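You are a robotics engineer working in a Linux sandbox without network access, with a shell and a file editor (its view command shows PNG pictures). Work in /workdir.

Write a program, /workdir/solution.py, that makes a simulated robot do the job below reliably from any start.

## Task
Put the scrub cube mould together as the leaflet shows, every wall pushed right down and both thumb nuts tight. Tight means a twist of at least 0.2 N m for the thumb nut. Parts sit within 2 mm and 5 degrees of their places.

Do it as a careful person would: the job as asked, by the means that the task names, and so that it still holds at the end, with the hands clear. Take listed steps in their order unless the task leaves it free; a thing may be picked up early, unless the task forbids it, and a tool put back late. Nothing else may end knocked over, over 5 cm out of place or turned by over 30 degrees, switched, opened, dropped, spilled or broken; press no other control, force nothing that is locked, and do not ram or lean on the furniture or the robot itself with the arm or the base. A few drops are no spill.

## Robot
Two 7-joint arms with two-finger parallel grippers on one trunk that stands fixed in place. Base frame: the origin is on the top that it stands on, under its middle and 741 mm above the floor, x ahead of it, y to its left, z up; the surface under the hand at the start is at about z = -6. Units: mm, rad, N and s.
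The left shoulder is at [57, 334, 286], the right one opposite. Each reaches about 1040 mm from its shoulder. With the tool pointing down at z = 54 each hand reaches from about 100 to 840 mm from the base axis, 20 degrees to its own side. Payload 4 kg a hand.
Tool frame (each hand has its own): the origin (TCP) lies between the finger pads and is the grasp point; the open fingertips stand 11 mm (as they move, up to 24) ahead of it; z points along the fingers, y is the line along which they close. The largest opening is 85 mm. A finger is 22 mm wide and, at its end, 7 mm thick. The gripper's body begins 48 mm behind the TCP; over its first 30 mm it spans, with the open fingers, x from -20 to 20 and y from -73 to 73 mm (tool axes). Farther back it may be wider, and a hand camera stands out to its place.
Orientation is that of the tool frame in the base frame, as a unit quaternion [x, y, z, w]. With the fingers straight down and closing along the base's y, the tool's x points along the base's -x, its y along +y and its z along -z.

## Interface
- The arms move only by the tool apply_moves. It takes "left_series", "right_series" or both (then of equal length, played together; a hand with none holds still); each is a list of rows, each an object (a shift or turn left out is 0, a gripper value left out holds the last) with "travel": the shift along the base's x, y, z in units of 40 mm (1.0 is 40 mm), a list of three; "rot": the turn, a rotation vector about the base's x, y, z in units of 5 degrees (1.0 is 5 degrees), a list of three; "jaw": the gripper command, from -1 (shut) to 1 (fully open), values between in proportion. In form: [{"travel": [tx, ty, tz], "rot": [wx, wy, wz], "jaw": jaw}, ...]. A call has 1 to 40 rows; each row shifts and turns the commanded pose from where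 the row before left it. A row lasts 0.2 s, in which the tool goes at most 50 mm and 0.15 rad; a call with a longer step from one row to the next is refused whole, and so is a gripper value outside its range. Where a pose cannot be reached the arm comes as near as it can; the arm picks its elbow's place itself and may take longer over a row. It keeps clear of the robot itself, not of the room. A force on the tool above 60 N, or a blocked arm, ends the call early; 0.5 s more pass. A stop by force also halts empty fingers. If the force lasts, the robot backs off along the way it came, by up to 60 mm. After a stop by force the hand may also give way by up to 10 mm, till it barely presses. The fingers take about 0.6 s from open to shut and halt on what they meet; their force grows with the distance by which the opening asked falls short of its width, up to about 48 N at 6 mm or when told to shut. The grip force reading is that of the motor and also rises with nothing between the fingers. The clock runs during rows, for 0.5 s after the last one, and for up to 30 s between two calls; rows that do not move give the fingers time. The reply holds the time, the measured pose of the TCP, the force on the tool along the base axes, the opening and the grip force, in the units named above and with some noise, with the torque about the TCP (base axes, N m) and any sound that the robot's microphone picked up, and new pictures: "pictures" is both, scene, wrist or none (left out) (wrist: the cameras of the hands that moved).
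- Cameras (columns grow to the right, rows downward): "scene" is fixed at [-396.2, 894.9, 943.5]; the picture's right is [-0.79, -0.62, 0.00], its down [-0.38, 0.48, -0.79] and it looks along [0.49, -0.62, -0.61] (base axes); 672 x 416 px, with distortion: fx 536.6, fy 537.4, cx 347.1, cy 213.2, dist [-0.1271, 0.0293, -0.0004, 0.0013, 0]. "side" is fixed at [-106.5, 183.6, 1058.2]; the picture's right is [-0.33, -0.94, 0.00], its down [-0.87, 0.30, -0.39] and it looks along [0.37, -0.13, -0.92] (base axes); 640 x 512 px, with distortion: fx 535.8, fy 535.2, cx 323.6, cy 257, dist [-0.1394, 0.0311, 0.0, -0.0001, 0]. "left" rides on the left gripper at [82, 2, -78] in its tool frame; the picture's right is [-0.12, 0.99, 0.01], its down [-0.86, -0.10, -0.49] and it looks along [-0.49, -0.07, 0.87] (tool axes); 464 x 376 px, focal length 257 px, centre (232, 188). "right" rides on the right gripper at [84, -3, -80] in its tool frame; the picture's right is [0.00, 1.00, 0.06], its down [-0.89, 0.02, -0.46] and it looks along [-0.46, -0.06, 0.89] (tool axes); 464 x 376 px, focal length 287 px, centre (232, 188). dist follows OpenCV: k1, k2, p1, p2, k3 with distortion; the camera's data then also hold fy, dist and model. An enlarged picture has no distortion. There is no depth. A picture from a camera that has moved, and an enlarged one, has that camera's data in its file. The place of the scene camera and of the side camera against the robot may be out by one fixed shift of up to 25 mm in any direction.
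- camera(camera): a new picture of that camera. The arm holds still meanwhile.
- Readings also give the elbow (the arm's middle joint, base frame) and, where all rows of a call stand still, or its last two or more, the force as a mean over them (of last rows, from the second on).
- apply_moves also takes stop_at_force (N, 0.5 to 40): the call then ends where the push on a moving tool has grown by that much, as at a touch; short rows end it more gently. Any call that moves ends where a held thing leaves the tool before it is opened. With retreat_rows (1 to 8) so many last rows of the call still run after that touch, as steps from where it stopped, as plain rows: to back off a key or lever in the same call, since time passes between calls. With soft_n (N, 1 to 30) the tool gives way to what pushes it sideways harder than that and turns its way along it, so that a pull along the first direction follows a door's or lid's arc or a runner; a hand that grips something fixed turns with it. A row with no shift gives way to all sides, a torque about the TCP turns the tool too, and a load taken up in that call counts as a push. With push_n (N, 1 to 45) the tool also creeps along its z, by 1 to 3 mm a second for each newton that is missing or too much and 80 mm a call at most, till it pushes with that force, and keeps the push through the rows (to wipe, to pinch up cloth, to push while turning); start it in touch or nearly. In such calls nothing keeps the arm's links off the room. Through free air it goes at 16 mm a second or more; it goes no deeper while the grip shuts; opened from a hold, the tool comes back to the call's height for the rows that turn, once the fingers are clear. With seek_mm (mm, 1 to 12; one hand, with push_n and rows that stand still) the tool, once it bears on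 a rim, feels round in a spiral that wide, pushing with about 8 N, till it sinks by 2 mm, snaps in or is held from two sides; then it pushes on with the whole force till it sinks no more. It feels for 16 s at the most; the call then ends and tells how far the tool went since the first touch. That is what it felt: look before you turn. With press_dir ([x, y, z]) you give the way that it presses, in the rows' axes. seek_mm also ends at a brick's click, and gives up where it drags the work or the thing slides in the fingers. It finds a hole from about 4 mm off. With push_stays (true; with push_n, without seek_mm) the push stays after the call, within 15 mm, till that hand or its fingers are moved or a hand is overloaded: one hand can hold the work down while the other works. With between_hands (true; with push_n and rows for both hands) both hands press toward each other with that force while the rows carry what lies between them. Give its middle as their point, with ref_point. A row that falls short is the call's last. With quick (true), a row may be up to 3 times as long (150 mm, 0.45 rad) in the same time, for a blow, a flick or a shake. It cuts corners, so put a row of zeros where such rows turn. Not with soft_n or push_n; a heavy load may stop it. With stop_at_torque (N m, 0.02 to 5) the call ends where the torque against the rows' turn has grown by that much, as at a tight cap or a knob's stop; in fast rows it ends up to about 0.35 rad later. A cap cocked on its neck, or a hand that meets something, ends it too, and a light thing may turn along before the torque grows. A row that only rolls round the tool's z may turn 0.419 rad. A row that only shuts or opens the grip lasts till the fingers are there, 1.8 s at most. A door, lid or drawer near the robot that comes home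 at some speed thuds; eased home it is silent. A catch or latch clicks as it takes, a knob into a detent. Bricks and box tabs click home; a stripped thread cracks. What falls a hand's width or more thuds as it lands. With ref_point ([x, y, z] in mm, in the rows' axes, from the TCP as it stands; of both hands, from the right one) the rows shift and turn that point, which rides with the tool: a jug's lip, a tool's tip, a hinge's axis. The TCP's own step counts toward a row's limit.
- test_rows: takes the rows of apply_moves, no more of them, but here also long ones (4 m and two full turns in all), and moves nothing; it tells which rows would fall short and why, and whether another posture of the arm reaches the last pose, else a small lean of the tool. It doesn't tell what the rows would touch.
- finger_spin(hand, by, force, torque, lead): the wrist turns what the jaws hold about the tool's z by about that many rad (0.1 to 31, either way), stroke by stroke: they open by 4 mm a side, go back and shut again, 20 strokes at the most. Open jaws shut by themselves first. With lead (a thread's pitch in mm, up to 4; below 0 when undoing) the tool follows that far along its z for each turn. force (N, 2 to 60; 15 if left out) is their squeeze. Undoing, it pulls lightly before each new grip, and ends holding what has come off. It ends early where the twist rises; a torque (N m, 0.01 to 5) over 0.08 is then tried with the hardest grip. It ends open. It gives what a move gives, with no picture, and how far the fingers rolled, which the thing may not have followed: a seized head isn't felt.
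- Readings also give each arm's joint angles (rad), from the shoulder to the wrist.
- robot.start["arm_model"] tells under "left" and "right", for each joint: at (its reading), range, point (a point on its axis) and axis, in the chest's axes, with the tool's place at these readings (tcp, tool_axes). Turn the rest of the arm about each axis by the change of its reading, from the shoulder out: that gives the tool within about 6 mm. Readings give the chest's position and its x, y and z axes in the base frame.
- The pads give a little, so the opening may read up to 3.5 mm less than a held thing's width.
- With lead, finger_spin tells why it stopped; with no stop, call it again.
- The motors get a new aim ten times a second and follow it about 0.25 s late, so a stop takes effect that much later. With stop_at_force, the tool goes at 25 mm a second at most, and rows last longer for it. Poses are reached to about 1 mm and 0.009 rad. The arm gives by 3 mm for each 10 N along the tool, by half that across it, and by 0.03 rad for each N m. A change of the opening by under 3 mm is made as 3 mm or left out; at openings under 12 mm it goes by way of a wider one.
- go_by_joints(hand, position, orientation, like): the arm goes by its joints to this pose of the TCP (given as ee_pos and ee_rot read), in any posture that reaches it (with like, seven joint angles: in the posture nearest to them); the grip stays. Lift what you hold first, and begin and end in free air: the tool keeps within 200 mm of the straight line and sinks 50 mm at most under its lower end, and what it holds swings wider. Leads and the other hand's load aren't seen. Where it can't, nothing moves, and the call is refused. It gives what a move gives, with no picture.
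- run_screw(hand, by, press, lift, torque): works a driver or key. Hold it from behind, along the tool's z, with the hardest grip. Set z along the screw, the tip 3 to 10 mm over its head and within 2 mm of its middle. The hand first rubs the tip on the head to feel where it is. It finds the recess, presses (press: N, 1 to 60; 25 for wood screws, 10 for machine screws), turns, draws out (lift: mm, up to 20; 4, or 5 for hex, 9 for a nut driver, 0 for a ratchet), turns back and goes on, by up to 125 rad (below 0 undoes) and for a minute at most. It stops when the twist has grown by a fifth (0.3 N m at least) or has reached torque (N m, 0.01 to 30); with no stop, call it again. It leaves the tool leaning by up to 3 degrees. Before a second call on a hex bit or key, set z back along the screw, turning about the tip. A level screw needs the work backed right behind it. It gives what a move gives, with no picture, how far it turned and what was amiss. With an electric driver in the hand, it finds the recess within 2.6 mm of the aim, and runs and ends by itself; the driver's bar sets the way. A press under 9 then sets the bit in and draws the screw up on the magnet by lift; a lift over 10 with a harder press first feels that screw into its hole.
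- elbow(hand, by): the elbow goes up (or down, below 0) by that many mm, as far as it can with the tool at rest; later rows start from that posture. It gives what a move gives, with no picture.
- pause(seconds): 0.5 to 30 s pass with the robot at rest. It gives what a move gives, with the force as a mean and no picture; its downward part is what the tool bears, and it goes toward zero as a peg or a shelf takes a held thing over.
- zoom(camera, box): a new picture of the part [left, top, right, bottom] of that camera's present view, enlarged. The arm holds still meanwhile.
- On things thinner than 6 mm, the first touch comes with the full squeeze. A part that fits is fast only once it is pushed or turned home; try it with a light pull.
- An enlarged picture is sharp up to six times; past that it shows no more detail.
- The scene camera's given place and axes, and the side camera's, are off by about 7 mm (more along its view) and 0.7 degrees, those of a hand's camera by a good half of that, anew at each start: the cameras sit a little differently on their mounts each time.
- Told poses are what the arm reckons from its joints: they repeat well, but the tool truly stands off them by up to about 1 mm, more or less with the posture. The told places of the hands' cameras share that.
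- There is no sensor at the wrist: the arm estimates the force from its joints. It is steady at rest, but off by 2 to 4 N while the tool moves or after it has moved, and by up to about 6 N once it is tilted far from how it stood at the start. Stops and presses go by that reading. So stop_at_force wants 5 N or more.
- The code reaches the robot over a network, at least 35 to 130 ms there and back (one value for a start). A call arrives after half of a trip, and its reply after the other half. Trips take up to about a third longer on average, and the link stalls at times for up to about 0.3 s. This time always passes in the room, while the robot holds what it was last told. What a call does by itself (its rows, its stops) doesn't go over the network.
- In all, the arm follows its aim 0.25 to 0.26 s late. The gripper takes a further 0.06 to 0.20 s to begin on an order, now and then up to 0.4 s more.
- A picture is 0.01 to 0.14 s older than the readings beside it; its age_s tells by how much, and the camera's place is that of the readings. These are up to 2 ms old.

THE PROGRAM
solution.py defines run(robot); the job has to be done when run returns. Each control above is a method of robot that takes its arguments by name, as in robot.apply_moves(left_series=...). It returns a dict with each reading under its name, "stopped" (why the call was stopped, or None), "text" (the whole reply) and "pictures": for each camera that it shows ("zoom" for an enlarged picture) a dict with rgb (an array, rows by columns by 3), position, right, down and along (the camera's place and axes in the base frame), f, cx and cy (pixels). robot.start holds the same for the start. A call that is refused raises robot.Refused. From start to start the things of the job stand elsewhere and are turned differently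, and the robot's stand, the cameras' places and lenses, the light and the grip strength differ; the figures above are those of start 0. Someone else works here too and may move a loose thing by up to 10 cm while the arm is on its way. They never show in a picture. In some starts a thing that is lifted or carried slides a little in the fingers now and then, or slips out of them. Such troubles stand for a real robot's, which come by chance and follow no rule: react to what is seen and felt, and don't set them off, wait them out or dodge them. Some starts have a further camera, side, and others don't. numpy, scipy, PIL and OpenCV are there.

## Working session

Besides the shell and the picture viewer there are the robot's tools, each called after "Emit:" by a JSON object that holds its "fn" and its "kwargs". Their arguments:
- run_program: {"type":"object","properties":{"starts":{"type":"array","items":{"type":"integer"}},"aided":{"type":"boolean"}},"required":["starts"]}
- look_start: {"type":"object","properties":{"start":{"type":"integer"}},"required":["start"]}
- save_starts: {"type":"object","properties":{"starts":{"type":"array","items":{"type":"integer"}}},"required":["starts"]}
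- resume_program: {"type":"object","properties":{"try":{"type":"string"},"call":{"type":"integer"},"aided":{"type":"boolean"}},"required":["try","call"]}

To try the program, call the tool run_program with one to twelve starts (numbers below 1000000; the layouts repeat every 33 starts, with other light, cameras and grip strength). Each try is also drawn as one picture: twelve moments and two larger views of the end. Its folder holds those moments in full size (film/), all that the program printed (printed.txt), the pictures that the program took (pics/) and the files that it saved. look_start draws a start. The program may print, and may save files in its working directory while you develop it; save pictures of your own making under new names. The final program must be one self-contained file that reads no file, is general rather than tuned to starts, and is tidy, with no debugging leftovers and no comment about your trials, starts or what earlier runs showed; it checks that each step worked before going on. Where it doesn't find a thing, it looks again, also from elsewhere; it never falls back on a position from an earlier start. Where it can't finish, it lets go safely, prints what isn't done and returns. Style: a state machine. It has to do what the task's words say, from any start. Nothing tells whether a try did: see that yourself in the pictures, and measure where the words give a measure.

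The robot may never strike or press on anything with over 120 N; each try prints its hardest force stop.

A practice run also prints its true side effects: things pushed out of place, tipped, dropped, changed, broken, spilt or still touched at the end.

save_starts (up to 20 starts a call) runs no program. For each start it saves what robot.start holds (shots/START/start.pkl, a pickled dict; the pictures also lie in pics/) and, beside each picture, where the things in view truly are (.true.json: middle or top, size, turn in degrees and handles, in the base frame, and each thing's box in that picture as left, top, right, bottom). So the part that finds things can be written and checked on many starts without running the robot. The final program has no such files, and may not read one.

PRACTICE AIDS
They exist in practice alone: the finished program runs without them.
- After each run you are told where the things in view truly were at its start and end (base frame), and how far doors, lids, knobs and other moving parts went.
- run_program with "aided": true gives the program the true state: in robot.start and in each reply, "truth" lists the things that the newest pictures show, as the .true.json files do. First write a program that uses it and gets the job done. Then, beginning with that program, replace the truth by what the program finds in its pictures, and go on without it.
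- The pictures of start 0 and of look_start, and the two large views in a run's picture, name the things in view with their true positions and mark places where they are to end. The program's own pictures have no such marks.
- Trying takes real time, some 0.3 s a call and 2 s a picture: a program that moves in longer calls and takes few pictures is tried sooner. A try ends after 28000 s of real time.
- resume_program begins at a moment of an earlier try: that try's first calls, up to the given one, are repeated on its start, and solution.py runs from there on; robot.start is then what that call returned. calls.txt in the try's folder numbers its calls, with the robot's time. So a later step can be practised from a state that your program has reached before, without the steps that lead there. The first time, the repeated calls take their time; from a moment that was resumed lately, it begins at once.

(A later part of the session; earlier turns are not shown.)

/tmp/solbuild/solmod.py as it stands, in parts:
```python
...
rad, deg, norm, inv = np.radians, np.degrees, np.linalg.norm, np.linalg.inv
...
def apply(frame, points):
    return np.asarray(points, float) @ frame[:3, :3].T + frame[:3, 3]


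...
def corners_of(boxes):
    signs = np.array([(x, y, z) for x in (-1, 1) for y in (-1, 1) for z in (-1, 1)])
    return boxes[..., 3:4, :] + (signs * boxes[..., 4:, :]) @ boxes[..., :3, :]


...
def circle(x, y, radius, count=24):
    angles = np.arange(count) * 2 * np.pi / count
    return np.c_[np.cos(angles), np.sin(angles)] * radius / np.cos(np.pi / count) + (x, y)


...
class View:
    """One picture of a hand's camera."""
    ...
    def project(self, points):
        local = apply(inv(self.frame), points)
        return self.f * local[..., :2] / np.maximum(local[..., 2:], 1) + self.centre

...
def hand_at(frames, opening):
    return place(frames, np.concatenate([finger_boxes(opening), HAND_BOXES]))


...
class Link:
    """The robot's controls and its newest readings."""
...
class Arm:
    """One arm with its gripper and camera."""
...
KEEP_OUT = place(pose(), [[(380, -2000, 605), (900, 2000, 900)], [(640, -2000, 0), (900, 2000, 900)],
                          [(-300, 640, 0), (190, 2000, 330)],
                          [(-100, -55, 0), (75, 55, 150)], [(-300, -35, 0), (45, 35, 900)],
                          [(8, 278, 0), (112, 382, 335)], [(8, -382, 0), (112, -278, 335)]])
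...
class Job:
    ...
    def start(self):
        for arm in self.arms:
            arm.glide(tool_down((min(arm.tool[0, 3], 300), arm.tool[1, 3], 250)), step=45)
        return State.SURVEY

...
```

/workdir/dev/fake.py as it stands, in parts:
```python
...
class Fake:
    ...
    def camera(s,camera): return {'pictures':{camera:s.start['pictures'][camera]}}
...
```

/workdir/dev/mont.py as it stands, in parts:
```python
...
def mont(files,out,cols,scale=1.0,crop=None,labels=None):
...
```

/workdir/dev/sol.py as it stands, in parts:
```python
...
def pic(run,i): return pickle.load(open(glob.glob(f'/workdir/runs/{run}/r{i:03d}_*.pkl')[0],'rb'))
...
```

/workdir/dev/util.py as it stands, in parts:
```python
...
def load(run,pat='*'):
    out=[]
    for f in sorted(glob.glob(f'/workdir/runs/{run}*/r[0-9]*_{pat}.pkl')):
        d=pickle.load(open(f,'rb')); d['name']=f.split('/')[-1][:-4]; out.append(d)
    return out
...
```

```bash
cd /workdir && cat src/d_vision.py src/e_search.py; cat dev/sol.py dev/dbg.py dev/t10.py dev/x5.py; ls runs/011_start9 runs/011_start9/pics
```

```text
from c_shapes import *  # DEV


# ---------------------------------------------------------------- pictures

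VIVID = 14      # the glow from which a pixel counts as having a colour


def told_frame(picture):
    axes = Rotation.from_matrix(np.c_[picture["right"], picture["down"], picture["along"]])
    return pose(axes.as_matrix(), picture["position"])


def sample(image, pixels):
    """The image's values at an array of pixel places."""
    grid = np.float32(pixels.reshape((-1,) + pixels.shape[-2:]))
    values = cv2.remap(image, grid, None, cv2.INTER_CUBIC, borderMode=cv2.BORDER_REPLICATE)
    return values.reshape(pixels.shape[:-1] + image.shape[2:])


class Camera:
    """A hand's camera: where it is told to sit, and what calibration adds to that."""

    def __init__(self, picture, tool):
        self.mount = inv(tool) @ told_frame(picture)
        self.correction = np.eye(4)
        self.balance = np.ones(3, np.float32)
        self.f, self.centre = picture["f"], np.array([picture["cx"], picture["cy"]])
        self.extent = np.array(picture["rgb"].shape[1::-1])

    def balance_white(self, views):
        """Takes the bright half of the pictures, which is mostly table, as neutral."""
        pixels = np.concatenate([view.image[:220].reshape(-1, 3) for view in views])
        level = pixels.mean(1)
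        tint = np.median(pixels[level >= np.median(level)] / level[level >= np.median(level), None], 0)
        self.balance = (1 / tint).astype(np.float32)

    def pixels(self, tool, points):
        local = apply(inv(tool @ self.mount @ self.correction), points)
        return self.f * local[:, :2] / np.maximum(local[:, 2:], 1) + self.centre

    def window(self, tool, points):
        """The box to enlarge so that it holds the points; None where that is most of the view."""
        pixels = np.clip(self.pixels(tool, points), 0, self.extent)
        share = max(((np.ptp(pixels, axis=0) + 30) / self.extent).max(), 0.27)
        if share > 0.85:
            return None
        half = share * self.extent / 2
        middle = np.clip((pixels.min(0) + pixels.max(0)) / 2, half, self.extent - half)
        return [int(v) for v in np.r_[middle - half, middle + half]]


class View:
    """One picture of a hand's camera."""

    def __init__(self, picture, camera, opening):
        self.camera, self.told = camera, told_frame(picture)
        self.f, self.centre = picture["f"], np.array([picture["cx"], picture["cy"]]) - 0.5
        self.image = cv2.GaussianBlur(np.asarray(picture["rgb"], np.float32), (0, 0), 0.7)
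        self.fingers = place(self.told @ inv(camera.mount), finger_boxes(opening))
        self.fingers[:, 4] += (1.5, 0, 1.5)
        self.drift = np.zeros(3)    # during a fit, how far the arm seems to stand off its told place

    @property
    def frame(self):
        return moved(self.told @ self.camera.correction, self.drift)

    @property
    def eye(self):
        return self.frame[:3, 3]

    def project(self, points):
        local = apply(inv(self.frame), points)
        return self.f * local[..., :2] / np.maximum(local[..., 2:], 1) + self.centre

    def cells(self, points):
        """The rows and columns of the pixels nearest to the points."""
        pixels = np.clip(self.project(points) + 0.5, 0, self.camera.extent - 1).astype(int)
        return pixels[..., 1], pixels[..., 0]

    def grain(self, points):
        """Millimetres to a pixel at the points."""
        return np.maximum(apply(inv(self.frame), points)[..., 2], 20) / self.f

    def rays(self, pixels):
        flat = (pixels - self.centre) / self.f
        return np.concatenate([flat, np.ones_like(flat[..., :1])], -1) @ self.frame[:3, :3].T

    def on_level(self, pixels, z):
        rays = self.rays(pixels)
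        return self.eye + rays * (z - self.eye[2]) / np.minimum(rays[..., 2:], -1e-3)

    def slope(self, points, normals):
        """Pixels that the points go along picture normals, for each mm along the base's axes."""
        local = apply(inv(self.frame), points)
        depth = np.maximum(local[..., 2:], 1)
        along = -(normals * local[..., :2]).sum(-1, keepdims=True) / depth
        return self.f / depth * np.concatenate([normals, along], -1) @ self.frame[:3, :3].T

    def inside(self, pixels, rim=4):
        return ((pixels > rim) & (pixels < self.camera.extent - 1 - rim)).all(-1)

    def sees(self, points, blockers=()):
        return self.inside(self.project(points)) & ~hidden(points, self.eye, joined([self.fingers, *blockers]))

    @cached_property
    def glow(self):
        """For each pixel, how light, dark, purple and yellow it is."""
        red, green, blue = np.moveaxis(self.image * self.camera.balance, 2, 0)
        level = 100 * np.log(red + green + blue + 120)
        level -= np.percentile(level[:220], 70)
        chroma = np.maximum([(red + blue) / 2 - green, (red + green) / 2 - blue], 0)
        return np.dstack([level + VIVID, -level - VIVID, *chroma]).astype(np.float32)

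    def covered(self, things):
        """The pixels that the fingers and the things take up."""
        cover = np.zeros(self.image.shape[:2], np.uint8)
        for corners in self.project(corners_of(self.fingers)):
            cv2.fillConvexPoly(cover, cv2.convexHull(np.int32(corners)), 1)
        for thing in things:
            for face in thing.shape.faces:
                cv2.fillPoly(cover, [np.int32(np.round(self.project(thing.at(face))))], 1)
        cover[[0, -1]] = cover[:, [0, -1]] = 1
        return cv2.dilate(cover, np.ones((5, 5))) > 0


# ------------------------------------------------------------ edge fitting

BLUR = 0.3      # pixels by which a picture may swell or shrink a thing's outline
DRIFT = 0.3     # mm by which an arm may stand off its told place


def senses(edges, eyes, ups):
    """For eyes and upward directions in a shape's frame: +1 or -1 by the side of each edge that glows more, else 0."""
    first, second = (eyes @ edges[:, k].T > (edges[:, k] * edges[:, 0]).sum(1) for k in (2, 3))
    lit = ups @ (edges[:, 2] - edges[:, 3]).T
    crease = first & second & (np.abs(lit) > 0.5) & (edges[:, 4, 2] != DARK)
    return np.float32(first) - second + crease * np.sign(lit), first != second


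class Match:
    """Edge points of a thing, and where a picture shows them within `reach` mm."""

    def __init__(self, thing, view, reach, blockers=()):
        self.thing, self.view = thing, view
        self.span = float(np.clip(reach / view.grain(thing.middle()), 2.5, 30))
        edges, pixels, normals, outline = self._visible(blockers)
        offsets, falls = self._search(pixels, normals, edges[:, 4, 2].astype(int)) if len(edges) else np.zeros((2, 0))
        found = falls > 3
        self.tried = len(edges)
        self.model, self.outline = edges[found, 0], outline[found]
        self.pixels = (pixels + normals * offsets[:, None])[found]
        self.normals, self.weights = normals[found], np.minimum(falls[found] / VIVID, 1)

    def _visible(self, blockers):
        """The edge points in sight that no other edge crowds, with normals along which the glow falls."""
        thing, view, axes = self.thing, self.view, self.thing.frame[:3, :3]
        sense, outline = senses(thing.shape.edges, apply(inv(thing.frame), view.eye) / thing.size, axes[2])
        index = np.nonzero(sense)[0]
        index = index[view.sees(thing.points()[index], [thing.boxes(), *blockers])]
        edges, points = thing.shape.edges[index], thing.points()[index]
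        pixels = view.project(points)
        tangents = unit(view.project(points + 0.1 * edges[:, 1] @ axes.T) - pixels) * sense[index, None]
        normals = tangents[:, ::-1] * (-1, 1)
        across = np.abs(normals @ pixels.T - (normals * pixels).sum(1, keepdims=True))
        along = np.abs(tangents @ pixels.T - (tangents * pixels).sum(1, keepdims=True))
        i, j = np.nonzero((across < 3) & (along < 1.4 / view.grain(points)[:, None]))
        crowding = ((norm(np.cross(edges[j, 0] - edges[i, 0], edges[i, 1]), axis=1) > 1.2)
                    & (np.abs((normals[i] * normals[j]).sum(1)) > 0.8))
        clear = ~np.isin(np.arange(len(index)), i[crowding])
        return edges[clear], pixels[clear], normals[clear], outline[index][clear]

    def _search(self, pixels, normals, colours):
        """The best change of colour across each edge point: its offset in pixels, and how far the glow falls there."""
        steps, rows = np.arange(-np.ceil(self.span) - 1.5, np.ceil(self.span) + 2, 0.5), np.arange(len(pixels))
        beside = np.multiply.outer((-1, 0, 1), normals[:, None, ::-1] * (1, -1))
        lines = pixels[:, None] + normals[:, None] * steps[:, None] + beside
        change = norm(np.gradient(sample(self.view.image, lines).mean(0), axis=1), axis=2)
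        glow = sample(self.view.glow, lines).mean(0)[rows, :, colours]
        peak = (change >= np.roll(change, 1, 1)) & (change > np.roll(change, -1, 1)) & (np.abs(steps) <= self.span)
        fall = peak * (np.roll(glow, 3, 1) - np.roll(glow, -3, 1))
        best = (np.minimum(fall, 20) * np.exp(-(steps / self.span) ** 2)).argmax(1)
        before, top, after = (change[rows, (best + k) % len(steps)] for k in (-1, 0, 1))
        between = 0.25 * (before - after) / np.minimum(before - 2 * top + after, -1e-6)
        return steps[best] + np.clip(between, -0.5, 0.5), fall[rows, best]

    def misses(self):
        return ((self.view.project(self.thing.at(self.model)) - self.pixels) * self.normals).sum(1)

    def hits(self):
        return int((np.abs(self.misses()) < max(0.8, 0.3 / self.view.grain(self.thing.middle()))).sum())


class Support:
    """How many edge points were in sight, how many of them are borne out, and by how many pictures."""

    def __init__(self, matches):
        self.tried, self.hits = sum(match.tried for match in matches), sum(match.hits() for match in matches)
        self.share = self.hits / (self.tried + 8)
        self.witnesses = sum(match.hits() > 0.1 * len(match.thing.shape.edges) for match in matches)


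class Belief:
    """Where a thing is taken to be, and how surely: in mm and degrees along the axes of `about`."""

    def __init__(self, thing, mm, degrees, about=None):
        self.about = pose(None, thing.middle()) if about is None else about
        self.local = inv(thing.frame) @ self.about
        self.weights = 1 / np.r_[np.broadcast_to(mm, 3), rad(np.broadcast_to(degrees, 3))] ** 2


def solve(thing, matches, belief, size_doubt=None):
    """Moves a thing to fit its matches. Given a doubt of its size, this also calibrates size and camera."""
    views = list(dict.fromkeys(match.view for match in matches))
    camera, size = views[0].camera, thing.size
    doubts = np.r_[6, 6, 8, rad([1, 1, 1]), size_doubt] if size_doubt else np.full(7, 1e-8)
    weights = np.r_[belief.weights, 1 / doubts ** 2, np.full(3 * len(views), DRIFT ** -2 if len(views) > 1 else 1e12)]
    for loosen in (8, 4, 2, 1, 1) if size_doubt else (2, 1, 1):
        anchor = thing.frame @ belief.local
        offsets = [inv(belief.about) @ anchor, camera.correction if size_doubt else pose()]
        state = np.concatenate([np.r_[offset[:3, 3], turn_of(offset[:3, :3])] for offset in offsets]
                               + [[thing.size - size]] + [view.drift for view in views])
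        normal, pull = np.diag(weights), weights * state
        for match in matches:
            points, misses = thing.at(match.model), match.misses()
            slope = match.view.slope(points, match.normals)
            rows = np.zeros((len(points), len(weights)))
            for column, frame, sign in ((0, anchor, 1), (6, match.view.frame, -1)):
                moment = np.cross(points - frame[:3, 3], slope)
                rows[:, column:column + 6] = sign * np.c_[slope @ frame[:3, :3], moment @ frame[:3, :3]]
            rows[:, 12] = (slope * (match.model @ thing.frame[:3, :3].T)).sum(1)
            rows[:, 13 + 3 * views.index(match.view):][:, :3] = -slope
            trust = match.weights / (1 + (misses / (0.2 * match.span * loosen)) ** 2) / 0.7 ** 2
            swell = trust * match.outline / np.sqrt(trust @ match.outline + BLUR ** -2)
            normal += rows.T @ (rows * trust[:, None]) - np.outer(swell @ rows, swell @ rows)
            pull += rows.T @ (trust * misses) - (swell @ rows) * (swell @ misses)
        step = -np.linalg.solve(normal, pull)
        thing.frame = anchor @ pose(turn(step[3:6]), step[:3]) @ inv(belief.local)
        if size_doubt:
            camera.correction = camera.correction @ pose(turn(step[9:12]), step[6:9])
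            thing.size += step[12]
        for view, change in zip(views, step[13:].reshape(-1, 3)):
            view.drift += change


def fit(thing, views, belief, reaches, blockers=(), size_doubt=None):
    """Settles a thing on the pictures' edges, searching ever closer. Returns how well they bear it out."""
    for reach in reaches:
        matches = [Match(thing, view, reach, blockers) for view in views]
        solve(thing, matches, belief, size_doubt)
    result = Support(matches)
    for view in views:
        view.drift[:] = 0
    return result
from d_vision import *  # DEV


# ------------------------------------------------------------------ search

BEARINGS = np.array([turn(Z * 2.4 * k) @ (np.sqrt(1 - z * z), 0, z) for k, z in enumerate(np.linspace(-1, 1, 240))])


class Sketch:
    """Some of a shape's edge points, about its middle, and the bearings from which each one shows."""

    def __init__(self, shape, size, count):
        thing = Thing(shape, pose(), size)
        self.frame = thing.frame = pose(None, -thing.middle())
        edges = np.float32(shape.edges)
        edges[:, 0] = thing.at(edges[:, 0])
        self.edges = edges[np.random.default_rng(0).permutation(len(edges))[:count]]
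        self.shows = np.array([~hidden(self.edges[:, 0], 300 * bearing, thing.boxes()) for bearing in BEARINGS])


class EdgeMap:
    """For each pixel, colour and one of twelve directions, the nearest edge that no known thing explains."""

    def __init__(self, view, shape, known):
        self.view, self.open = view, ~view.covered(known)
        if shape.colour == DARK:
            self.open &= cv2.dilate(view.glow[..., PURPLE:].max(2), np.ones((5, 5))) < VIVID
        self.area = cv2.medianBlur(np.uint8(self.open & (view.glow[..., shape.colour] > VIVID)), 3) > 0
        self.colours = np.unique(shape.edges[:, 4, 2]).astype(int)
        self.nearest = np.full((len(self.colours), 12) + self.open.shape + (2,), -9999, np.int16)
        for table, colour in zip(self.nearest, self.colours):
            glow = cv2.GaussianBlur(view.glow[..., colour], (0, 0), 0.6)
            dx, dy = (cv2.Sobel(glow, cv2.CV_32F, *order) for order in ((1, 0), (0, 1)))
            edges = (cv2.Canny(np.int16(dx * 8), np.int16(dy * 8), 110, 240, L2gradient=True) > 0) & self.open
            direction = np.arctan2(dx, -dy) * 6 / np.pi
            for k in range(12):
                chosen = edges & (np.abs((direction - k + 6) % 12 - 6) < 0.85)
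                if chosen.any():
                    _, labels = cv2.distanceTransformWithLabels(np.uint8(~chosen), cv2.DIST_L2, 5,
                                                                labelType=cv2.DIST_LABEL_PIXEL)
                    table[k] = np.argwhere(chosen)[labels - 1, ::-1]

    def compare(self, sketch, frames, slack):
        """For a shape's edge points at many frames: how far they count, agree and miss (mm), and along what."""
        edges, local = sketch.edges, np.float32(inv(self.view.frame) @ frames)
        eyes = -np.einsum("nij,ni->nj", local[:, :3, :3], local[:, :3, 3])
        sense = senses(edges, eyes, np.float32(frames[:, 2, :3]))[0] * sketch.shows[(eyes @ BEARINGS.T).argmax(1)]
        x, y, z = np.moveaxis(local[:, :3, :3] @ edges[:, 0].T + local[:, :3, 3:], 1, 0)
        tx, ty, tz = np.moveaxis(local[:, :3, :3] @ edges[:, 1].T, 1, 0) * sense
        z = np.maximum(z, 1)
        x, y = x / z, y / z
        tx, ty = tx - x * tz, ty - y * tz
        u, v = self.view.f * x + float(self.view.centre[0]), self.view.f * y + float(self.view.centre[1])
        row, column = (np.clip(w + 0.5, 0, limit - 1).astype(int) for w, limit in zip((v, u), self.open.shape))
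        direction = (np.arctan2(ty, tx) * (6 / np.pi) + 12.5).astype(int) % 12
        nearest = self.nearest[np.searchsorted(self.colours, edges[:, 4, 2]), direction, row, column]
        du, dv = ((w - nearest[..., k]) * z / self.view.f for k, w in enumerate((u, v)))
        length = np.hypot(tx, ty) + 1e-6
        nx, ny = ty / length, -tx / length
        agreement = np.maximum(1 - np.hypot(du, dv) / slack, 0)
        return length * self.open[row, column], agreement, du * nx + dv * ny, (nx, ny, -nx * x - ny * y)


def rate(sketch, frames, maps, slack):
    """The evidence that the pictures give for a shape at each frame."""
    scores = np.zeros(len(frames))
    for edge_map in maps:
        near = np.nonzero(edge_map.view.inside(edge_map.view.project(frames[:, :3, 3]), -120))[0]
        for part in np.array_split(near, len(near) // 1000 + 1):
            counts, agreement = edge_map.compare(sketch, frames[part], slack)[:2]
            scores[part] += (counts * (agreement - 0.3)).mean(1)
    return scores


def draw_in(sketch, frames, maps, slack, stiffness):
    """One step that takes each frame toward the edges within `slack` mm."""
    normal, pull = np.diag(stiffness), 0
    levers = sketch.edges[:, 0] @ frames[:, :3, :3].transpose(0, 2, 1)
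    for edge_map in maps:
        counts, agreement, misses, slope = edge_map.compare(sketch, frames, slack)
        slope = np.stack(slope, 2) @ edge_map.view.frame[:3, :3].T
        rows = np.concatenate([slope, np.cross(levers, slope)], 2)
        trusted = (rows * (counts * agreement)[..., None]).transpose(0, 2, 1)
        normal, pull = normal + trusted @ rows, pull + trusted @ misses[..., None]
    step = -np.linalg.solve(normal, pull)[..., 0]
    frames[:, :3, :3], frames[:, :3, 3] = turn(step[:, 3:]) @ frames[:, :3, :3], frames[:, :3, 3] + step[:, :3]


def search(shape, size, maps, spots, attitudes, level=False, count=8):
    """The likeliest places of a shape and their scores, starting with its middle at each spot in each attitude."""
    if not len(spots):
        return {}
    few, many = Sketch(shape, size, 100), Sketch(shape, size, 260)
    widest = min(14, 0.5 * norm(few.edges[:, 0], axis=1).max())
    finest = 7.0 if level else max(1.0, 2 * min(m.view.eye[2] / m.view.f for m in maps))
    frames = np.tile(np.eye(4), (len(spots), len(attitudes), 1, 1))
    frames[..., :3, :3], frames[..., :3, 3] = attitudes, spots[:, None]
    scores = rate(few, frames.reshape(-1, 4, 4), maps, widest).reshape(frames.shape[:2])
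    scores[scores < np.sort(scores, 1)[:, -4:].min(1, keepdims=True)] = -np.inf
    frames = frames.reshape(-1, 4, 4)[np.argsort(-scores.ravel())[:400]]
    stiffness = (1, 1, 1, 1e9, 1e9, 100) if level else (1, 1, 2, 200, 200, 100)
    for slacks in np.geomspace(widest, finest, 10).reshape(2, -1).tolist():
        for slack in slacks:
            draw_in(many, frames, maps, slack, stiffness)
        scores = rate(many, frames, maps, slack)
        order = np.argsort(-scores)[:150]
        frames, scores = frames[order], scores[order]
    found = {}
    for frame, score in zip(frames, scores):
        thing = Thing(shape, frame @ many.frame, size)
        if len(found) < count and not any(thing.lies_like(other) for other in found):
            found[thing] = score
    return found


def spots_in(maps, heights, spacing):
    """Places over the work surface near which every picture that has them in view shows the colour looked for."""
    spots = []
    for z in heights:
        places = np.concatenate([m.view.on_level(np.argwhere(m.area)[::3, ::-1], z) for m in maps])
        places = places[(np.abs(places[:, :2] - (300, 0)) < (290, 720)).all(1)]
        cells = np.unique(np.round(places[:, :2] / spacing) @ (1, 1j)) * spacing
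        spots.append(np.c_[cells.real, cells.imag, np.full(len(cells), z)])
    spots = np.concatenate(spots)
    for m in maps:
        away = cv2.distanceTransform(np.uint8(m.open & ~m.area), cv2.DIST_L2, 3)
        spots = spots[away[m.view.cells(spots)] * m.view.grain(spots) < 1.5 * spacing]
    return spots


def grid(xs, ys, spacing, z):
    return np.array([(x, y, z) for x in range(*xs, spacing) for y in range(*ys, spacing)])


def attitudes_of(yaws, rolls=(0,)):
    return np.array([turn(Z * rad(yaw)) @ turn(X * rad(roll)) for yaw in yaws for roll in rolls])
"""from sol import * : the debug build's names, with notes going to the screen."""
import sys,os,glob,subprocess,time; os.environ['OMP_NUM_THREADS']='1'
sys.path[:0]=['/workdir/dev','/tmp/solbuild']; os.makedirs('/tmp/solbuild',exist_ok=True)
open('/tmp/solbuild/solmod.py','w').write('\n\n'.join(''.join(l for l in open(f) if not l.rstrip().endswith('# DEV')) for f in ['/workdir/src/a_geom.py','/workdir/dev/dbg.py']+sorted(glob.glob('/workdir/src/[b-y]_*.py'))))
import solmod; from solmod import *; from mont import mont
solmod.note=lambda *a:print(*[round(float(v),2) if isinstance(v,(float,np.floating)) else v for v in a])
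def job_at(run,call,state=''):
    f=[f for f in sorted(glob.glob(f'/workdir/runs/{run}/job_*{state}.z')) if int(f.split('job_')[1][:4])<=call][-1]
    return thaw(open(f,'rb').read(),None)[0]
def pic(run,i): return pickle.load(open(glob.glob(f'/workdir/runs/{run}/r{i:03d}_*.pkl')[0],'rb'))
def view_at(run,i,job):
    d=pic(run,i); return View(d['pic'],job.arms[HANDS.index(d['hand'])].camera,d['last'][d['hand']+'_gripper_width'])
def bgr(run,i): return np.ascontiguousarray(pic(run,i)['pic']['rgb'][...,::-1])
def overlay(view,things,blockers=(),scale=2):
    im=cv2.resize(np.clip(view.image[...,::-1],0,255).astype(np.uint8),None,fx=scale,fy=scale,interpolation=cv2.INTER_CUBIC)
    def dot(u,c): cv2.circle(im,tuple(np.round(((u+.5)*scale-.5)*16).astype(int).tolist()),20,c,-1,cv2.LINE_AA,4)
    for t in things:
        b=[*blockers,boxes_of(things,t)]; m=Match(t,view,1,b)
        for u in m._visible(b)[1]: dot(u,(0,0,255))
        for u,e in zip(view.project(t.at(m.model)),m.misses()):
            if abs(e)<max(.8,.3/view.grain(t.middle())): dot(u,(0,255,0))
    return im
import pickle, time
np.set_printoptions(precision=2, suppress=True, linewidth=200)
DEBUG = dict(n=0, tag='')
def record(link, control, arguments, reply):
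    if control in ('camera', 'zoom'):
        p = list(reply['pictures'].values())[0]
        last = {k: v for k, v in link.readings.items() if k not in ('pictures', 'truth', 'arm_model', 'text')}
        if DEBUG['n'] == 0:
            pickle.dump(link.robot.start, open('start.pkl', 'wb'))
        pickle.dump(dict(pic=p, hand=arguments['camera'], last=last, truth=reply.get('truth')), open(f"r{DEBUG['n']:03d}_{DEBUG['tag']}.pkl", 'wb'))
        DEBUG['n'] += 1
    elif control != 'pause':
        h = arguments.get('hand') or ('left' if 'left_series' in arguments else 'right')
        o = {k: v for k, v in arguments.items() if k not in ('hand', 'left_series', 'right_series', 'like', 'orientation', 'position')}
        extra = [l[:300] for l in reply.get('text', '').split('\n') if l and not l.startswith(('left', 'right', 'chest', 'clock'))]
        dq = np.abs(np.array(reply[h + '_joint angles']) - arguments['like']).max().round(2) if 'like' in arguments else ''
        note('   .', control[:5], h[0], reply.get('clock'), o, reply.get(h + '_ee_pos'), 'F', reply.get(h + '_force'), 'Tz', reply.get(h + '_wrist_torque', [0] * 3)[2], 'w', reply.get(h + '_gripper_width'), dq, *extra)
    DEBUG['calls'] = DEBUG.get('calls', 0) + 1
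def note(*a):
    with open('log.txt', 'a') as f:
        print(f"[{DEBUG.get('calls', 0)}|{DEBUG['n']}]", *[round(float(v), 2) if isinstance(v, (float, np.floating)) else v for v in a], file=f)
RESUME = None
import io, base64, zlib
def _named():
    g = globals()
    d = {k: v for k, v in g.items() if isinstance(v, (type, Shape))}
    d.update({f'seat{i}': v for i, v in enumerate(SEATS)}); d.update({f'board{i}': v for i, v in enumerate(BOARDS)})
    d.update({'state' + v.name: v for v in State})
    return d
def checkpoint(job, state):
    note(state.name); DEBUG['tag'] = state.name.lower().replace('_', '')
    ids = {id(v): k for k, v in _named().items()}; ids[id(job.link.robot)] = 'robot'; ids[id(job.overview)] = 'list'
    ids[id(job.link.readings.get('pictures'))] = 'list'
    f = io.BytesIO(); p = pickle.Pickler(f); p.persistent_id = lambda o: ids.get(id(o)) if o is not None else None
    p.dump((job, state, CHANCE.bit_generator.state))
    open(f"job_{DEBUG.get('calls', 0):04d}_{state.name}.z", 'wb').write(zlib.compress(f.getvalue()))
def thaw(data, robot):
    names = _named(); names['robot'] = robot
    u = pickle.Unpickler(io.BytesIO(zlib.decompress(data))); u.persistent_load = lambda k: [] if k == 'list' else names[k]
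    job, state, CHANCE.bit_generator.state = u.load()
    return job, state
def resume(robot):
    job, state = thaw(base64.b64decode(RESUME), robot)
    note('resumed', job.link.readings['clock'], robot.start.get('clock'))
    job.run(state)
from sol import *
from fake import Fake,truth
from multiprocessing import Pool
def world(n):
    J=Job(Fake(n)); S=J.scene; T=truth(n); get=lambda k:[t for t in T if t['name']==k]
    t=get('mould base')[0]; s=S.size=t['size'][0]/230; S.table=t['foot_top_z'][0]
    S.mould=Thing(make_base(),shift(*t['centre'][:2],S.table+20*s)@spin(Z,t['yaw']),s)
    for t in get('mould leaflet'): S.leaflet=Thing(LEAFLET,shift(*t['centre'][:2],S.table)@spin(Z,t['yaw'])@shift(0,-96,0)@spin(X,62),1)
    def th(sh,t,dy=0):
        r=t['tilt'] if t['tilt']>70 or sh is not END else -t['tilt']; c=Thing(sh,spin(Z,t['yaw']+dy)@spin(X,r),s); c.frame=moved(c.frame,t['centre']-c.middle()); return c
    S.boards=[th(b,t,90*(b is BOARDS[0])) for b in BOARDS for t in get(b.kind)]
    S.loose=[th(sh,t) for sh in PARTS for t in get(sh.kind)]
    return J
def one(n):
    J=world(n); S=J.scene; s=S.size; o=[]; t0=time.time()
    for seat in SEATS:
        if S.loose_like(seat.shape):
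            g=J.planner.choose_grasp(seat,0)
            o.append(f'{g.arm.name[0]}{g.cost-20:.1f}' if g else 'NONE')
            if g: S.loose.remove(g.part)
        else: o.append('-')
        if seat.shape is NUT:
            f=shift(0,0,6)@seat.frames(S.mould)[0]@grips_for(NUT,s)[0].frames; o[-1]+='('+str(next((k for k in STROKES for a in J.arms if np.isfinite(J.planner.spin_cost(a,f,k)).any()),0))+')'
        S.mould.shape.absorb(seat.shape,seat.local)
    return f'{n} '+' '.join(o[3:]).replace('(120)','')
if __name__=='__main__':
  for o in Pool(2).imap(one,map(int,sys.argv[1:])): print(o,end=' | ')
def run(robot):
    J=Job(robot); J.start(); L,R=J.arms; P=J.planner
    def look(a,tag): DEBUG['tag']=tag; a.look()
    P.park(R)
    for T in (tool_down((230,200,200),-125,-25),tool_down((200,60,260),-160,10),tool_down((330,0,190),178,-25),tool_down((230,-130,200),140,-20)):
        try: P.go(L,T); look(L,'mast')
        except Trouble as t: print(t)
    P.park(L)
    P.go(R,tool_down((300,-130,170),0))
    P.go(L,tool_down((300,190,370),-90,-65))
    for yaw,op in ((0,85),(90,35),(-90,10)):
        R.glide(tool_down((300,-130,170),yaw/2),tool_down((300,-130,170),yaw)); R.set_jaws(op); look(L,'hand'); note(R.tool.tolist(),R.opening)
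        pickle.dump((R.tool,R.opening,R.joints),open(f'hand{yaw}.pk','wb'))
runs/011_start9:
calls.txt
film
film.png
hand-90.pk
hand0.pk
hand90.pk
log.txt
pics
printed.txt
r000_mast.pkl
r001_mast.pkl
r002_mast.pkl
r003_hand.pkl
r004_hand.pkl
r005_hand.pkl
solution.py
start.pkl

runs/011_start9/pics:
000_left.json
000_left.png
000_right.json
000_right.png
000_scene.json
000_scene.png
000_side.json
000_side.png
011_left.json
011_left.png
015_left.json
015_left.png
019_left.json
019_left.png
031_left.json
031_left.png
036_left.json
036_left.png
041_left.json
041_left.png
```

```bash
cd /workdir; cat dev/mont.py dev/fake.py dev/build.py dev/lg.sh; grep -n "def calibrated" -A15 dev/util.py; python -c "
import pickle
c=pickle.load(open('runs/009_start9/cal.pkl','rb'))
print(type(c), c if len(str(c))<1500 else [type(x) for x in c])
" ; ls runs/010_start9/job_* | head -20
```

```text
import sys,cv2,numpy as np
def mont(files,out,cols,scale=1.0,crop=None,labels=None):
    ims=[]
    for i,f in enumerate(files):
        im=cv2.imread(f) if isinstance(f,str) else f
        if crop: im=im[crop[1]:crop[3],crop[0]:crop[2]]
        im=cv2.resize(im,None,fx=scale,fy=scale,interpolation=cv2.INTER_CUBIC if scale>1 else cv2.INTER_AREA).copy()
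        if labels: cv2.putText(im,str(labels[i]),(4,16),0,0.55,(0,255,255),1,cv2.LINE_AA)
        ims.append(im)
    h=max(i.shape[0] for i in ims);w=max(i.shape[1] for i in ims)
    rows=(len(ims)+cols-1)//cols
    M=np.zeros((rows*h,cols*w,3),np.uint8)
    for i,im in enumerate(ims):
        M[(i//cols)*h:(i//cols)*h+im.shape[0],(i%cols)*w:(i%cols)*w+im.shape[1]]=im
    cv2.imwrite(out,M)
if __name__=='__main__':
    import os
    mont(sys.argv[4:],sys.argv[1],int(sys.argv[2]),float(sys.argv[3]),labels=['/'.join(f.split('/')[-3:]).replace('pics/','').replace('.png','') for f in sys.argv[4:]])
"""Kinematic stand-in for the robot, to catch planning errors without a run."""
import sys,pickle,json,glob,runpy,os,numpy as np
sys.path.insert(0,'/workdir/src')
from d_vision import *
def truth(s):
    th={}
    for f in glob.glob(f'/workdir/shots/{s}/pics/*.true.json'):
        for t in json.load(open(f))['things']:
            if 'size' in t and 'centre' in t: th[(t['name'],tuple(t['centre']))]=t
    return list(th.values())
class Fake:
    class Refused(Exception): pass
    def __init__(s,n):
        s.start=pickle.load(open(f'/workdir/shots/{n}/start.pkl','rb')); s.start['truth']=truth(n)
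        s.r={k:v for k,v in s.start.items() if k not in('pictures',)}; s.r['stopped']=None; s.r['text']=''; s.n=0
        s.k={h:Kinematics(s.start['arm_model'][h],np.array(s.start['chest position'])) for h in HANDS}
    def set(s,h,T,q):
        s.r[h+'_ee_pos']=T[:3,3].round(1).tolist(); s.r[h+'_ee_rot']=Rotation.from_matrix(T[:3,:3]).as_quat().tolist(); s.r[h+'_joint angles']=list(q); return dict(s.r)
    def go_by_joints(s,hand,position,orientation,like):
        s.n+=1; s.r['clock']+=max(3,2.4*np.abs(np.array(like)-s.r[hand+'_joint angles']).max())
        return s.set(hand,pose(Rotation.from_quat(orientation).as_matrix(),position),like)
    def apply_moves(s,**k):
        for h in HANDS:
            for row in k.get(h+'_series',[]):
                T=pose(turn(rad(5*np.array(row.get('rot',[0,0,0]),float)))@Rotation.from_quat(s.r[h+'_ee_rot']).as_matrix(),np.array(s.r[h+'_ee_pos'])+40*np.array(row.get('travel',[0,0,0])))
                s.set(h,T,s.k[h].refine(T,s.r[h+'_joint angles'])[0][0])
                if 'jaw' in row: s.r[h+'_gripper_width']=(row['jaw']+1)*42.5
        return dict(s.r)
    def pause(s,seconds): return dict(s.r)
    def camera(s,camera): return {'pictures':{camera:s.start['pictures'][camera]}}
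    def zoom(s,camera,box): return {'pictures':{'zoom':s.start['pictures'][camera]}}
if __name__=='__main__':
    os.makedirs('/tmp/fake',exist_ok=True); os.chdir('/tmp/fake')
    import traceback,time
    for n in map(int,sys.argv[1:]):
        f=Fake(n); t=time.time()
        try: runpy.run_path('/workdir/solution.py')['run'](f); print(n,'ok',f.n,round(f.r['clock']),round(time.time()-t,1))
        except Exception as e: print(n,'FAIL',f.n,repr(e),traceback.extract_tb(e.__traceback__)[1].line[:70])
"""build.py [--clean] files...  -> solution.py ; lines ending in '# DEV' always dropped, '# DBG' dropped with --clean"""
import sys,re,glob
args=sys.argv[1:]
clean='--clean' in args
files=[a for a in args if not a.startswith('--')] or sorted(glob.glob('/workdir/src/[a-y]_*.py'))
if not clean and 'dev/dbg.py' not in files: files.insert(1,'/workdir/dev/dbg.py')
out=[]
for f in files:
    t=''.join(l for l in open(f) if not l.rstrip().endswith('# DEV') and not (clean and l.rstrip().endswith('# DBG')))
    out.append(t.strip('\n'))
for a in args:
    if a.startswith('--resume='):
        import base64; out=[t.replace('RESUME = None','RESUME = '+repr(base64.b64encode(open(glob.glob('/workdir/runs/'+a[9:]+'*')[0],'rb').read()))) for t in out]
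open('/workdir/solution.py','w').write('\n\n\n'.join(out)+'\n')
compile(open('/workdir/solution.py').read(),'solution.py','exec')
#!/bin/bash
# lg.sh run from to [all]: log lines whose call number lies in from..to
awk -v a=${2:-0} -v b=${3:-99999} -v all=${4:-0} '{n=substr($1,2)+0} n>=a && n<=b && (all || ($2!="." && !(NF==2)))' /workdir/runs/$1/log.txt | sed -E 's/ +/ /g; s/\[ /[/g; s/([ \[-])0\./\1./g' | cut -c1-${W:-230}
38:def calibrated(run):
39-    from d_vision import Thing,make_base
40-    D=Data(run); F,s,c=pickle.load(open(D.dir+'/cal.pkl','rb'))
41-    for h in c: D.cam[h].correction,D.cam[h].balance=c[h]
42-    D.base=Thing(make_base(),F,s); D.size=s; D.table=F[2,3]-20*s
43-    return D
<class 'tuple'> (array([[-1.66561385e-01, -9.86031046e-01,  2.85102003e-04,
         2.16706317e+02],
       [ 9.86030483e-01, -1.66561596e-01, -1.05899624e-03,
        -1.31930376e+01],
       [ 1.09169021e-03,  1.04731387e-04,  9.99999399e-01,
         1.19026981e+01],
       [ 0.00000000e+00,  0.00000000e+00,  0.00000000e+00,
         1.00000000e+00]]), np.float64(0.9915371431305624), {'left': (array([[ 9.99996024e-01, -1.11091438e-03, -2.59199913e-03,
         1.29678594e+00],
       [ 1.10663363e-03,  9.99998023e-01, -1.65237626e-03,
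         7.64574477e-01],
       [ 2.59382965e-03,  1.64950130e-03,  9.99995276e-01,
         2.49897487e+00],
       [ 0.00000000e+00,  0.00000000e+00,  0.00000000e+00,
         1.00000000e+00]]), array([0.9825379 , 1.0440236 , 0.97693825], dtype=float32)), 'right': (array([[ 9.99986564e-01,  4.92326298e-03,  1.62251924e-03,
         1.32498884e+00],
       [-4.91643331e-03,  9.99979150e-01, -4.18674413e-03,
         7.48398978e-01],
       [-1.64309785e-03,  4.17871087e-03,  9.99989919e-01,
        -8.33018107e+00],
       [ 0.00000000e+00,  0.00000000e+00,  0.00000000e+00,
         1.00000000e+00]]), array([0.9256146, 1.0120144, 1.072616 ], dtype=float32))})ls: cannot access 'runs/010_start9/job_*': No such file or directory
```

```bash
cd /workdir && cat > dev/t11.py <<'EOF'
from sol import *
st=pickle.load(open('/workdir/runs/011_start9/start.pkl','rb'))
class R: start=st
link=Link(R); L=Arm(link,'left'); Rr=Arm(link,'right')
F,s,c=pickle.load(open('/workdir/runs/009_start9/cal.pkl','rb'))
L.camera.correction,L.camera.balance=c['left']
def view(i):
    d=pic('011_start9',i); return View(d['pic'],L.camera,85)
E=[(a,b) for a in range(8) for b in range(a) if bin(a^b).count('1')==1]
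def wire(v,boxes,sc=2,im=None,col=(0,255,0)):
    if im is None: im=cv2.resize(np.clip(255*(v.image[...,::-1]/255)**.7,0,255).astype(np.uint8),None,fx=sc,fy=sc,interpolation=cv2.INTER_CUBIC)
    for cs in corners_of(boxes):
        for a,b in E:
            p=np.linspace(cs[a],cs[b],20); p=p[apply(inv(v.frame),p)[:,2]>20]
            if len(p)>1: cv2.polylines(im,[np.int32((v.project(p)+.5)*sc)],False,col,1,cv2.LINE_AA)
    return im
if __name__=='__main__':
    ims=[]
    for i,y in zip((3,4,5),(0,90,-90)):
        T,o,q=pickle.load(open(f'/workdir/runs/011_start9/hand{y}.pk','rb'))
        v=view(i); im=wire(v,hand_at(T,o)); ims.append(im[:560,200:760])
    mont(ims,'/tmp/m.png',3)
    mont([wire(view(i),KEEP_OUT[3:],1.25) for i in range(3)],'/tmp/m2.png',3)
EOF
cd dev && python t11.py
```

```text
(no output)
```

View /tmp/m.png

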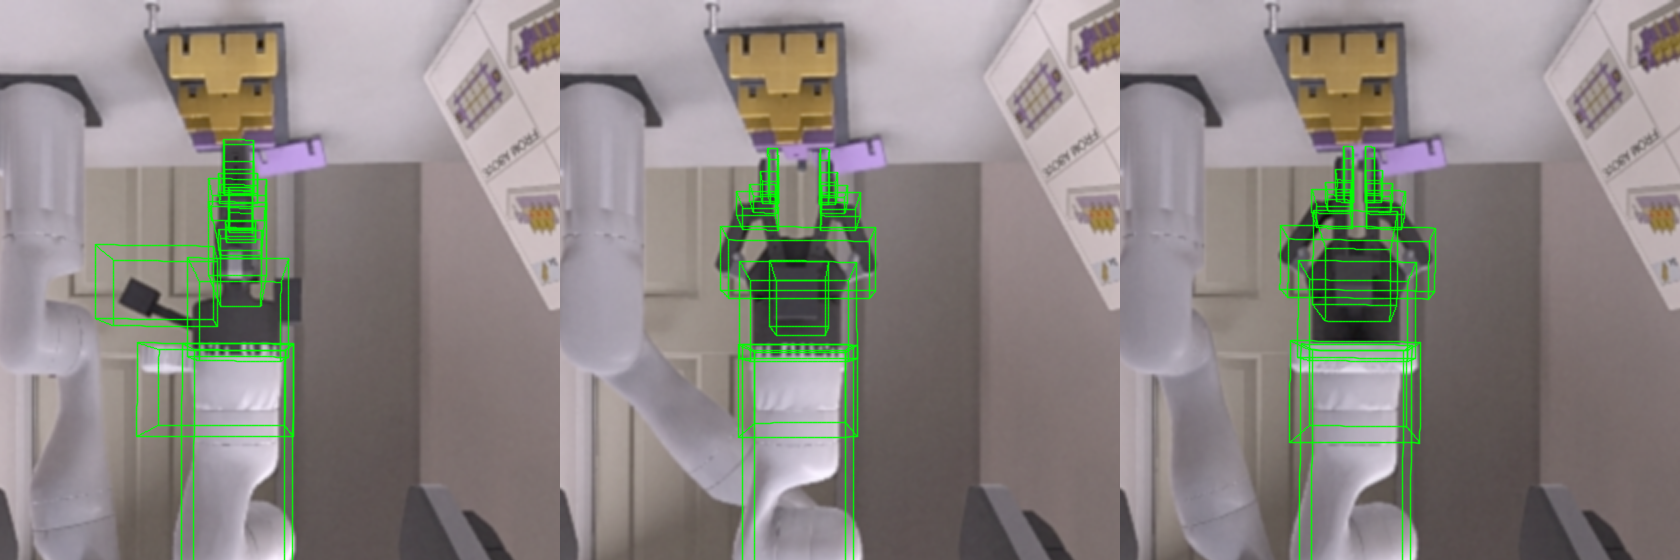

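View /tmp/m2.png

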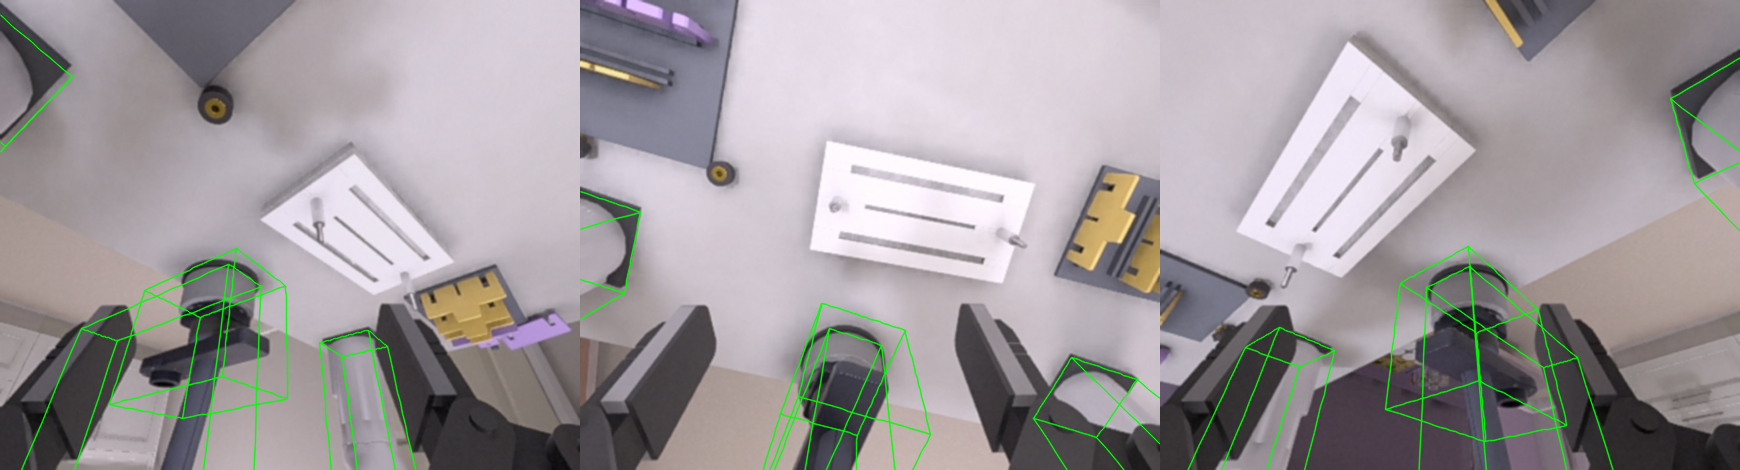

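```bash
cd /workdir/dev && cat > /tmp/a.py <<'EOF'
from t11 import *
def ortho(v,origin,ax,ay,xr,yr,sc=3):
    xs=np.arange(xr[0],xr[1],1/sc); ys=np.arange(yr[1],yr[0],-1/sc)
    P=origin+xs[None,:,None]*ax+ys[:,None,None]*ay
    im=cv2.remap(v.image[...,::-1].copy(),np.float32(v.project(P)),None,cv2.INTER_CUBIC)
    im=np.clip(255*(np.maximum(im,0)/255)**.6,0,255).astype(np.uint8)
    for x in range(xr[0]//20*20+20,xr[1],20):
        u=int((x-xr[0])*sc); cv2.putText(im,str(x),(u-10,10),0,.35,(0,0,255),1)
        for y in range(yr[0]//20*20+20,yr[1],20):
            w=int((yr[1]-y)*sc); cv2.circle(im,(u,w),1,(0,255,0),-1); cv2.putText(im,str(y),(0,w+3),0,.35,(0,0,255),1)
    return im
ims=[]
T,o,q=pickle.load(open('/workdir/runs/011_start9/hand0.pk','rb')); ims.append(ortho(view(3),T[:3,3],T[:3,0],T[:3,2],(-60,120),(-200,30),2.6))
T,o,q=pickle.load(open('/workdir/runs/011_start9/hand90.pk','rb')); print(o); ims.append(ortho(view(4),T[:3,3],T[:3,1],T[:3,2],(-90,90),(-200,30),2.6))
T,o,q=pickle.load(open('/workdir/runs/011_start9/hand-90.pk','rb')); print(o); ims.append(ortho(view(5),T[:3,3],T[:3,1],T[:3,2],(-90,90),(-200,30),2.6))
ims.append(ortho(view(0),np.zeros(3),X,Z,(-80,110),(-20,210),2.6))
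mont(ims,'/tmp/m.png',4)
EOF
PYTHONPATH=. python /tmp/a.py
```

```text
Traceback (most recent call last):
  File "/tmp/a.py", line 1, in <module>
    from t11 import *
  File "/workdir/dev/t11.py", line 1, in <module>
    from sol import *
  File "/workdir/dev/sol.py", line 5, in <module>
    import solmod; from solmod import *; from mont import mont
    ^^^^^^^^^^^^^
  File "/tmp/solbuild/solmod.py", line 6, in <module>
    import cv2
ModuleNotFoundError: No module named 'cv2'
```

View /tmp/m.png

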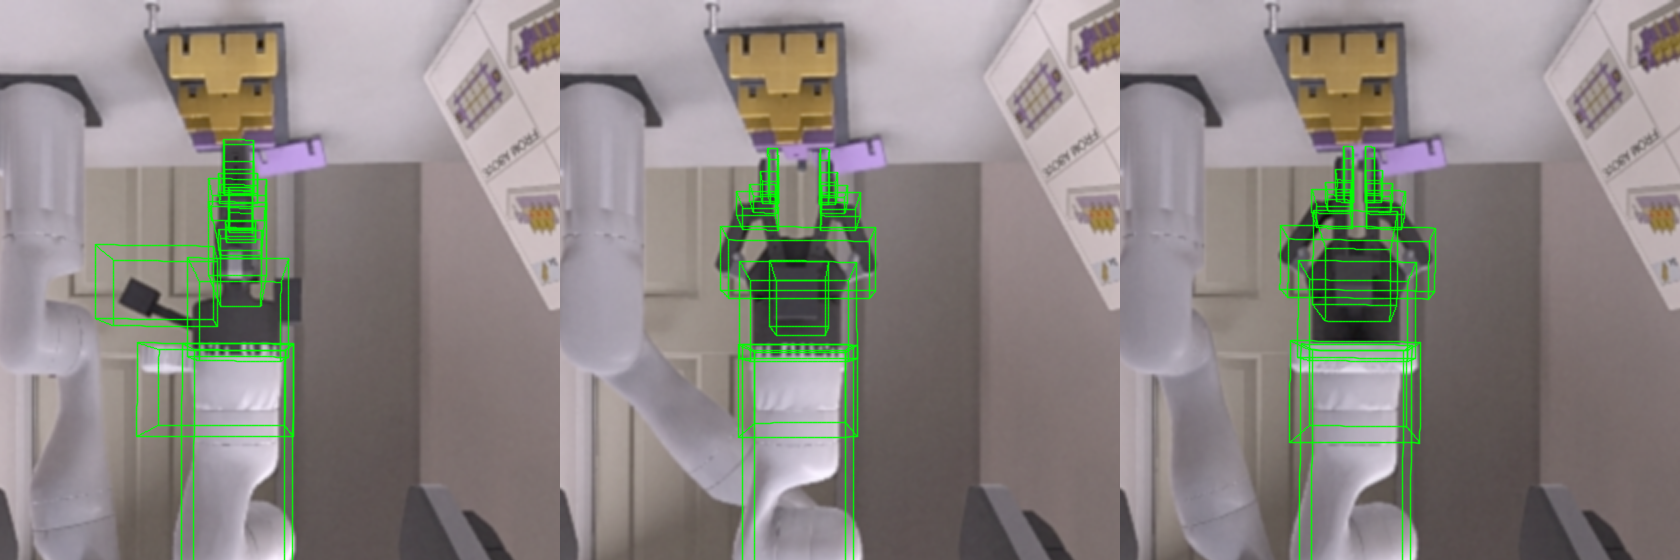

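```bash
cd /workdir/dev && cp /tmp/a.py t12.py && python t12.py
```

```text
35.3
10.6
```

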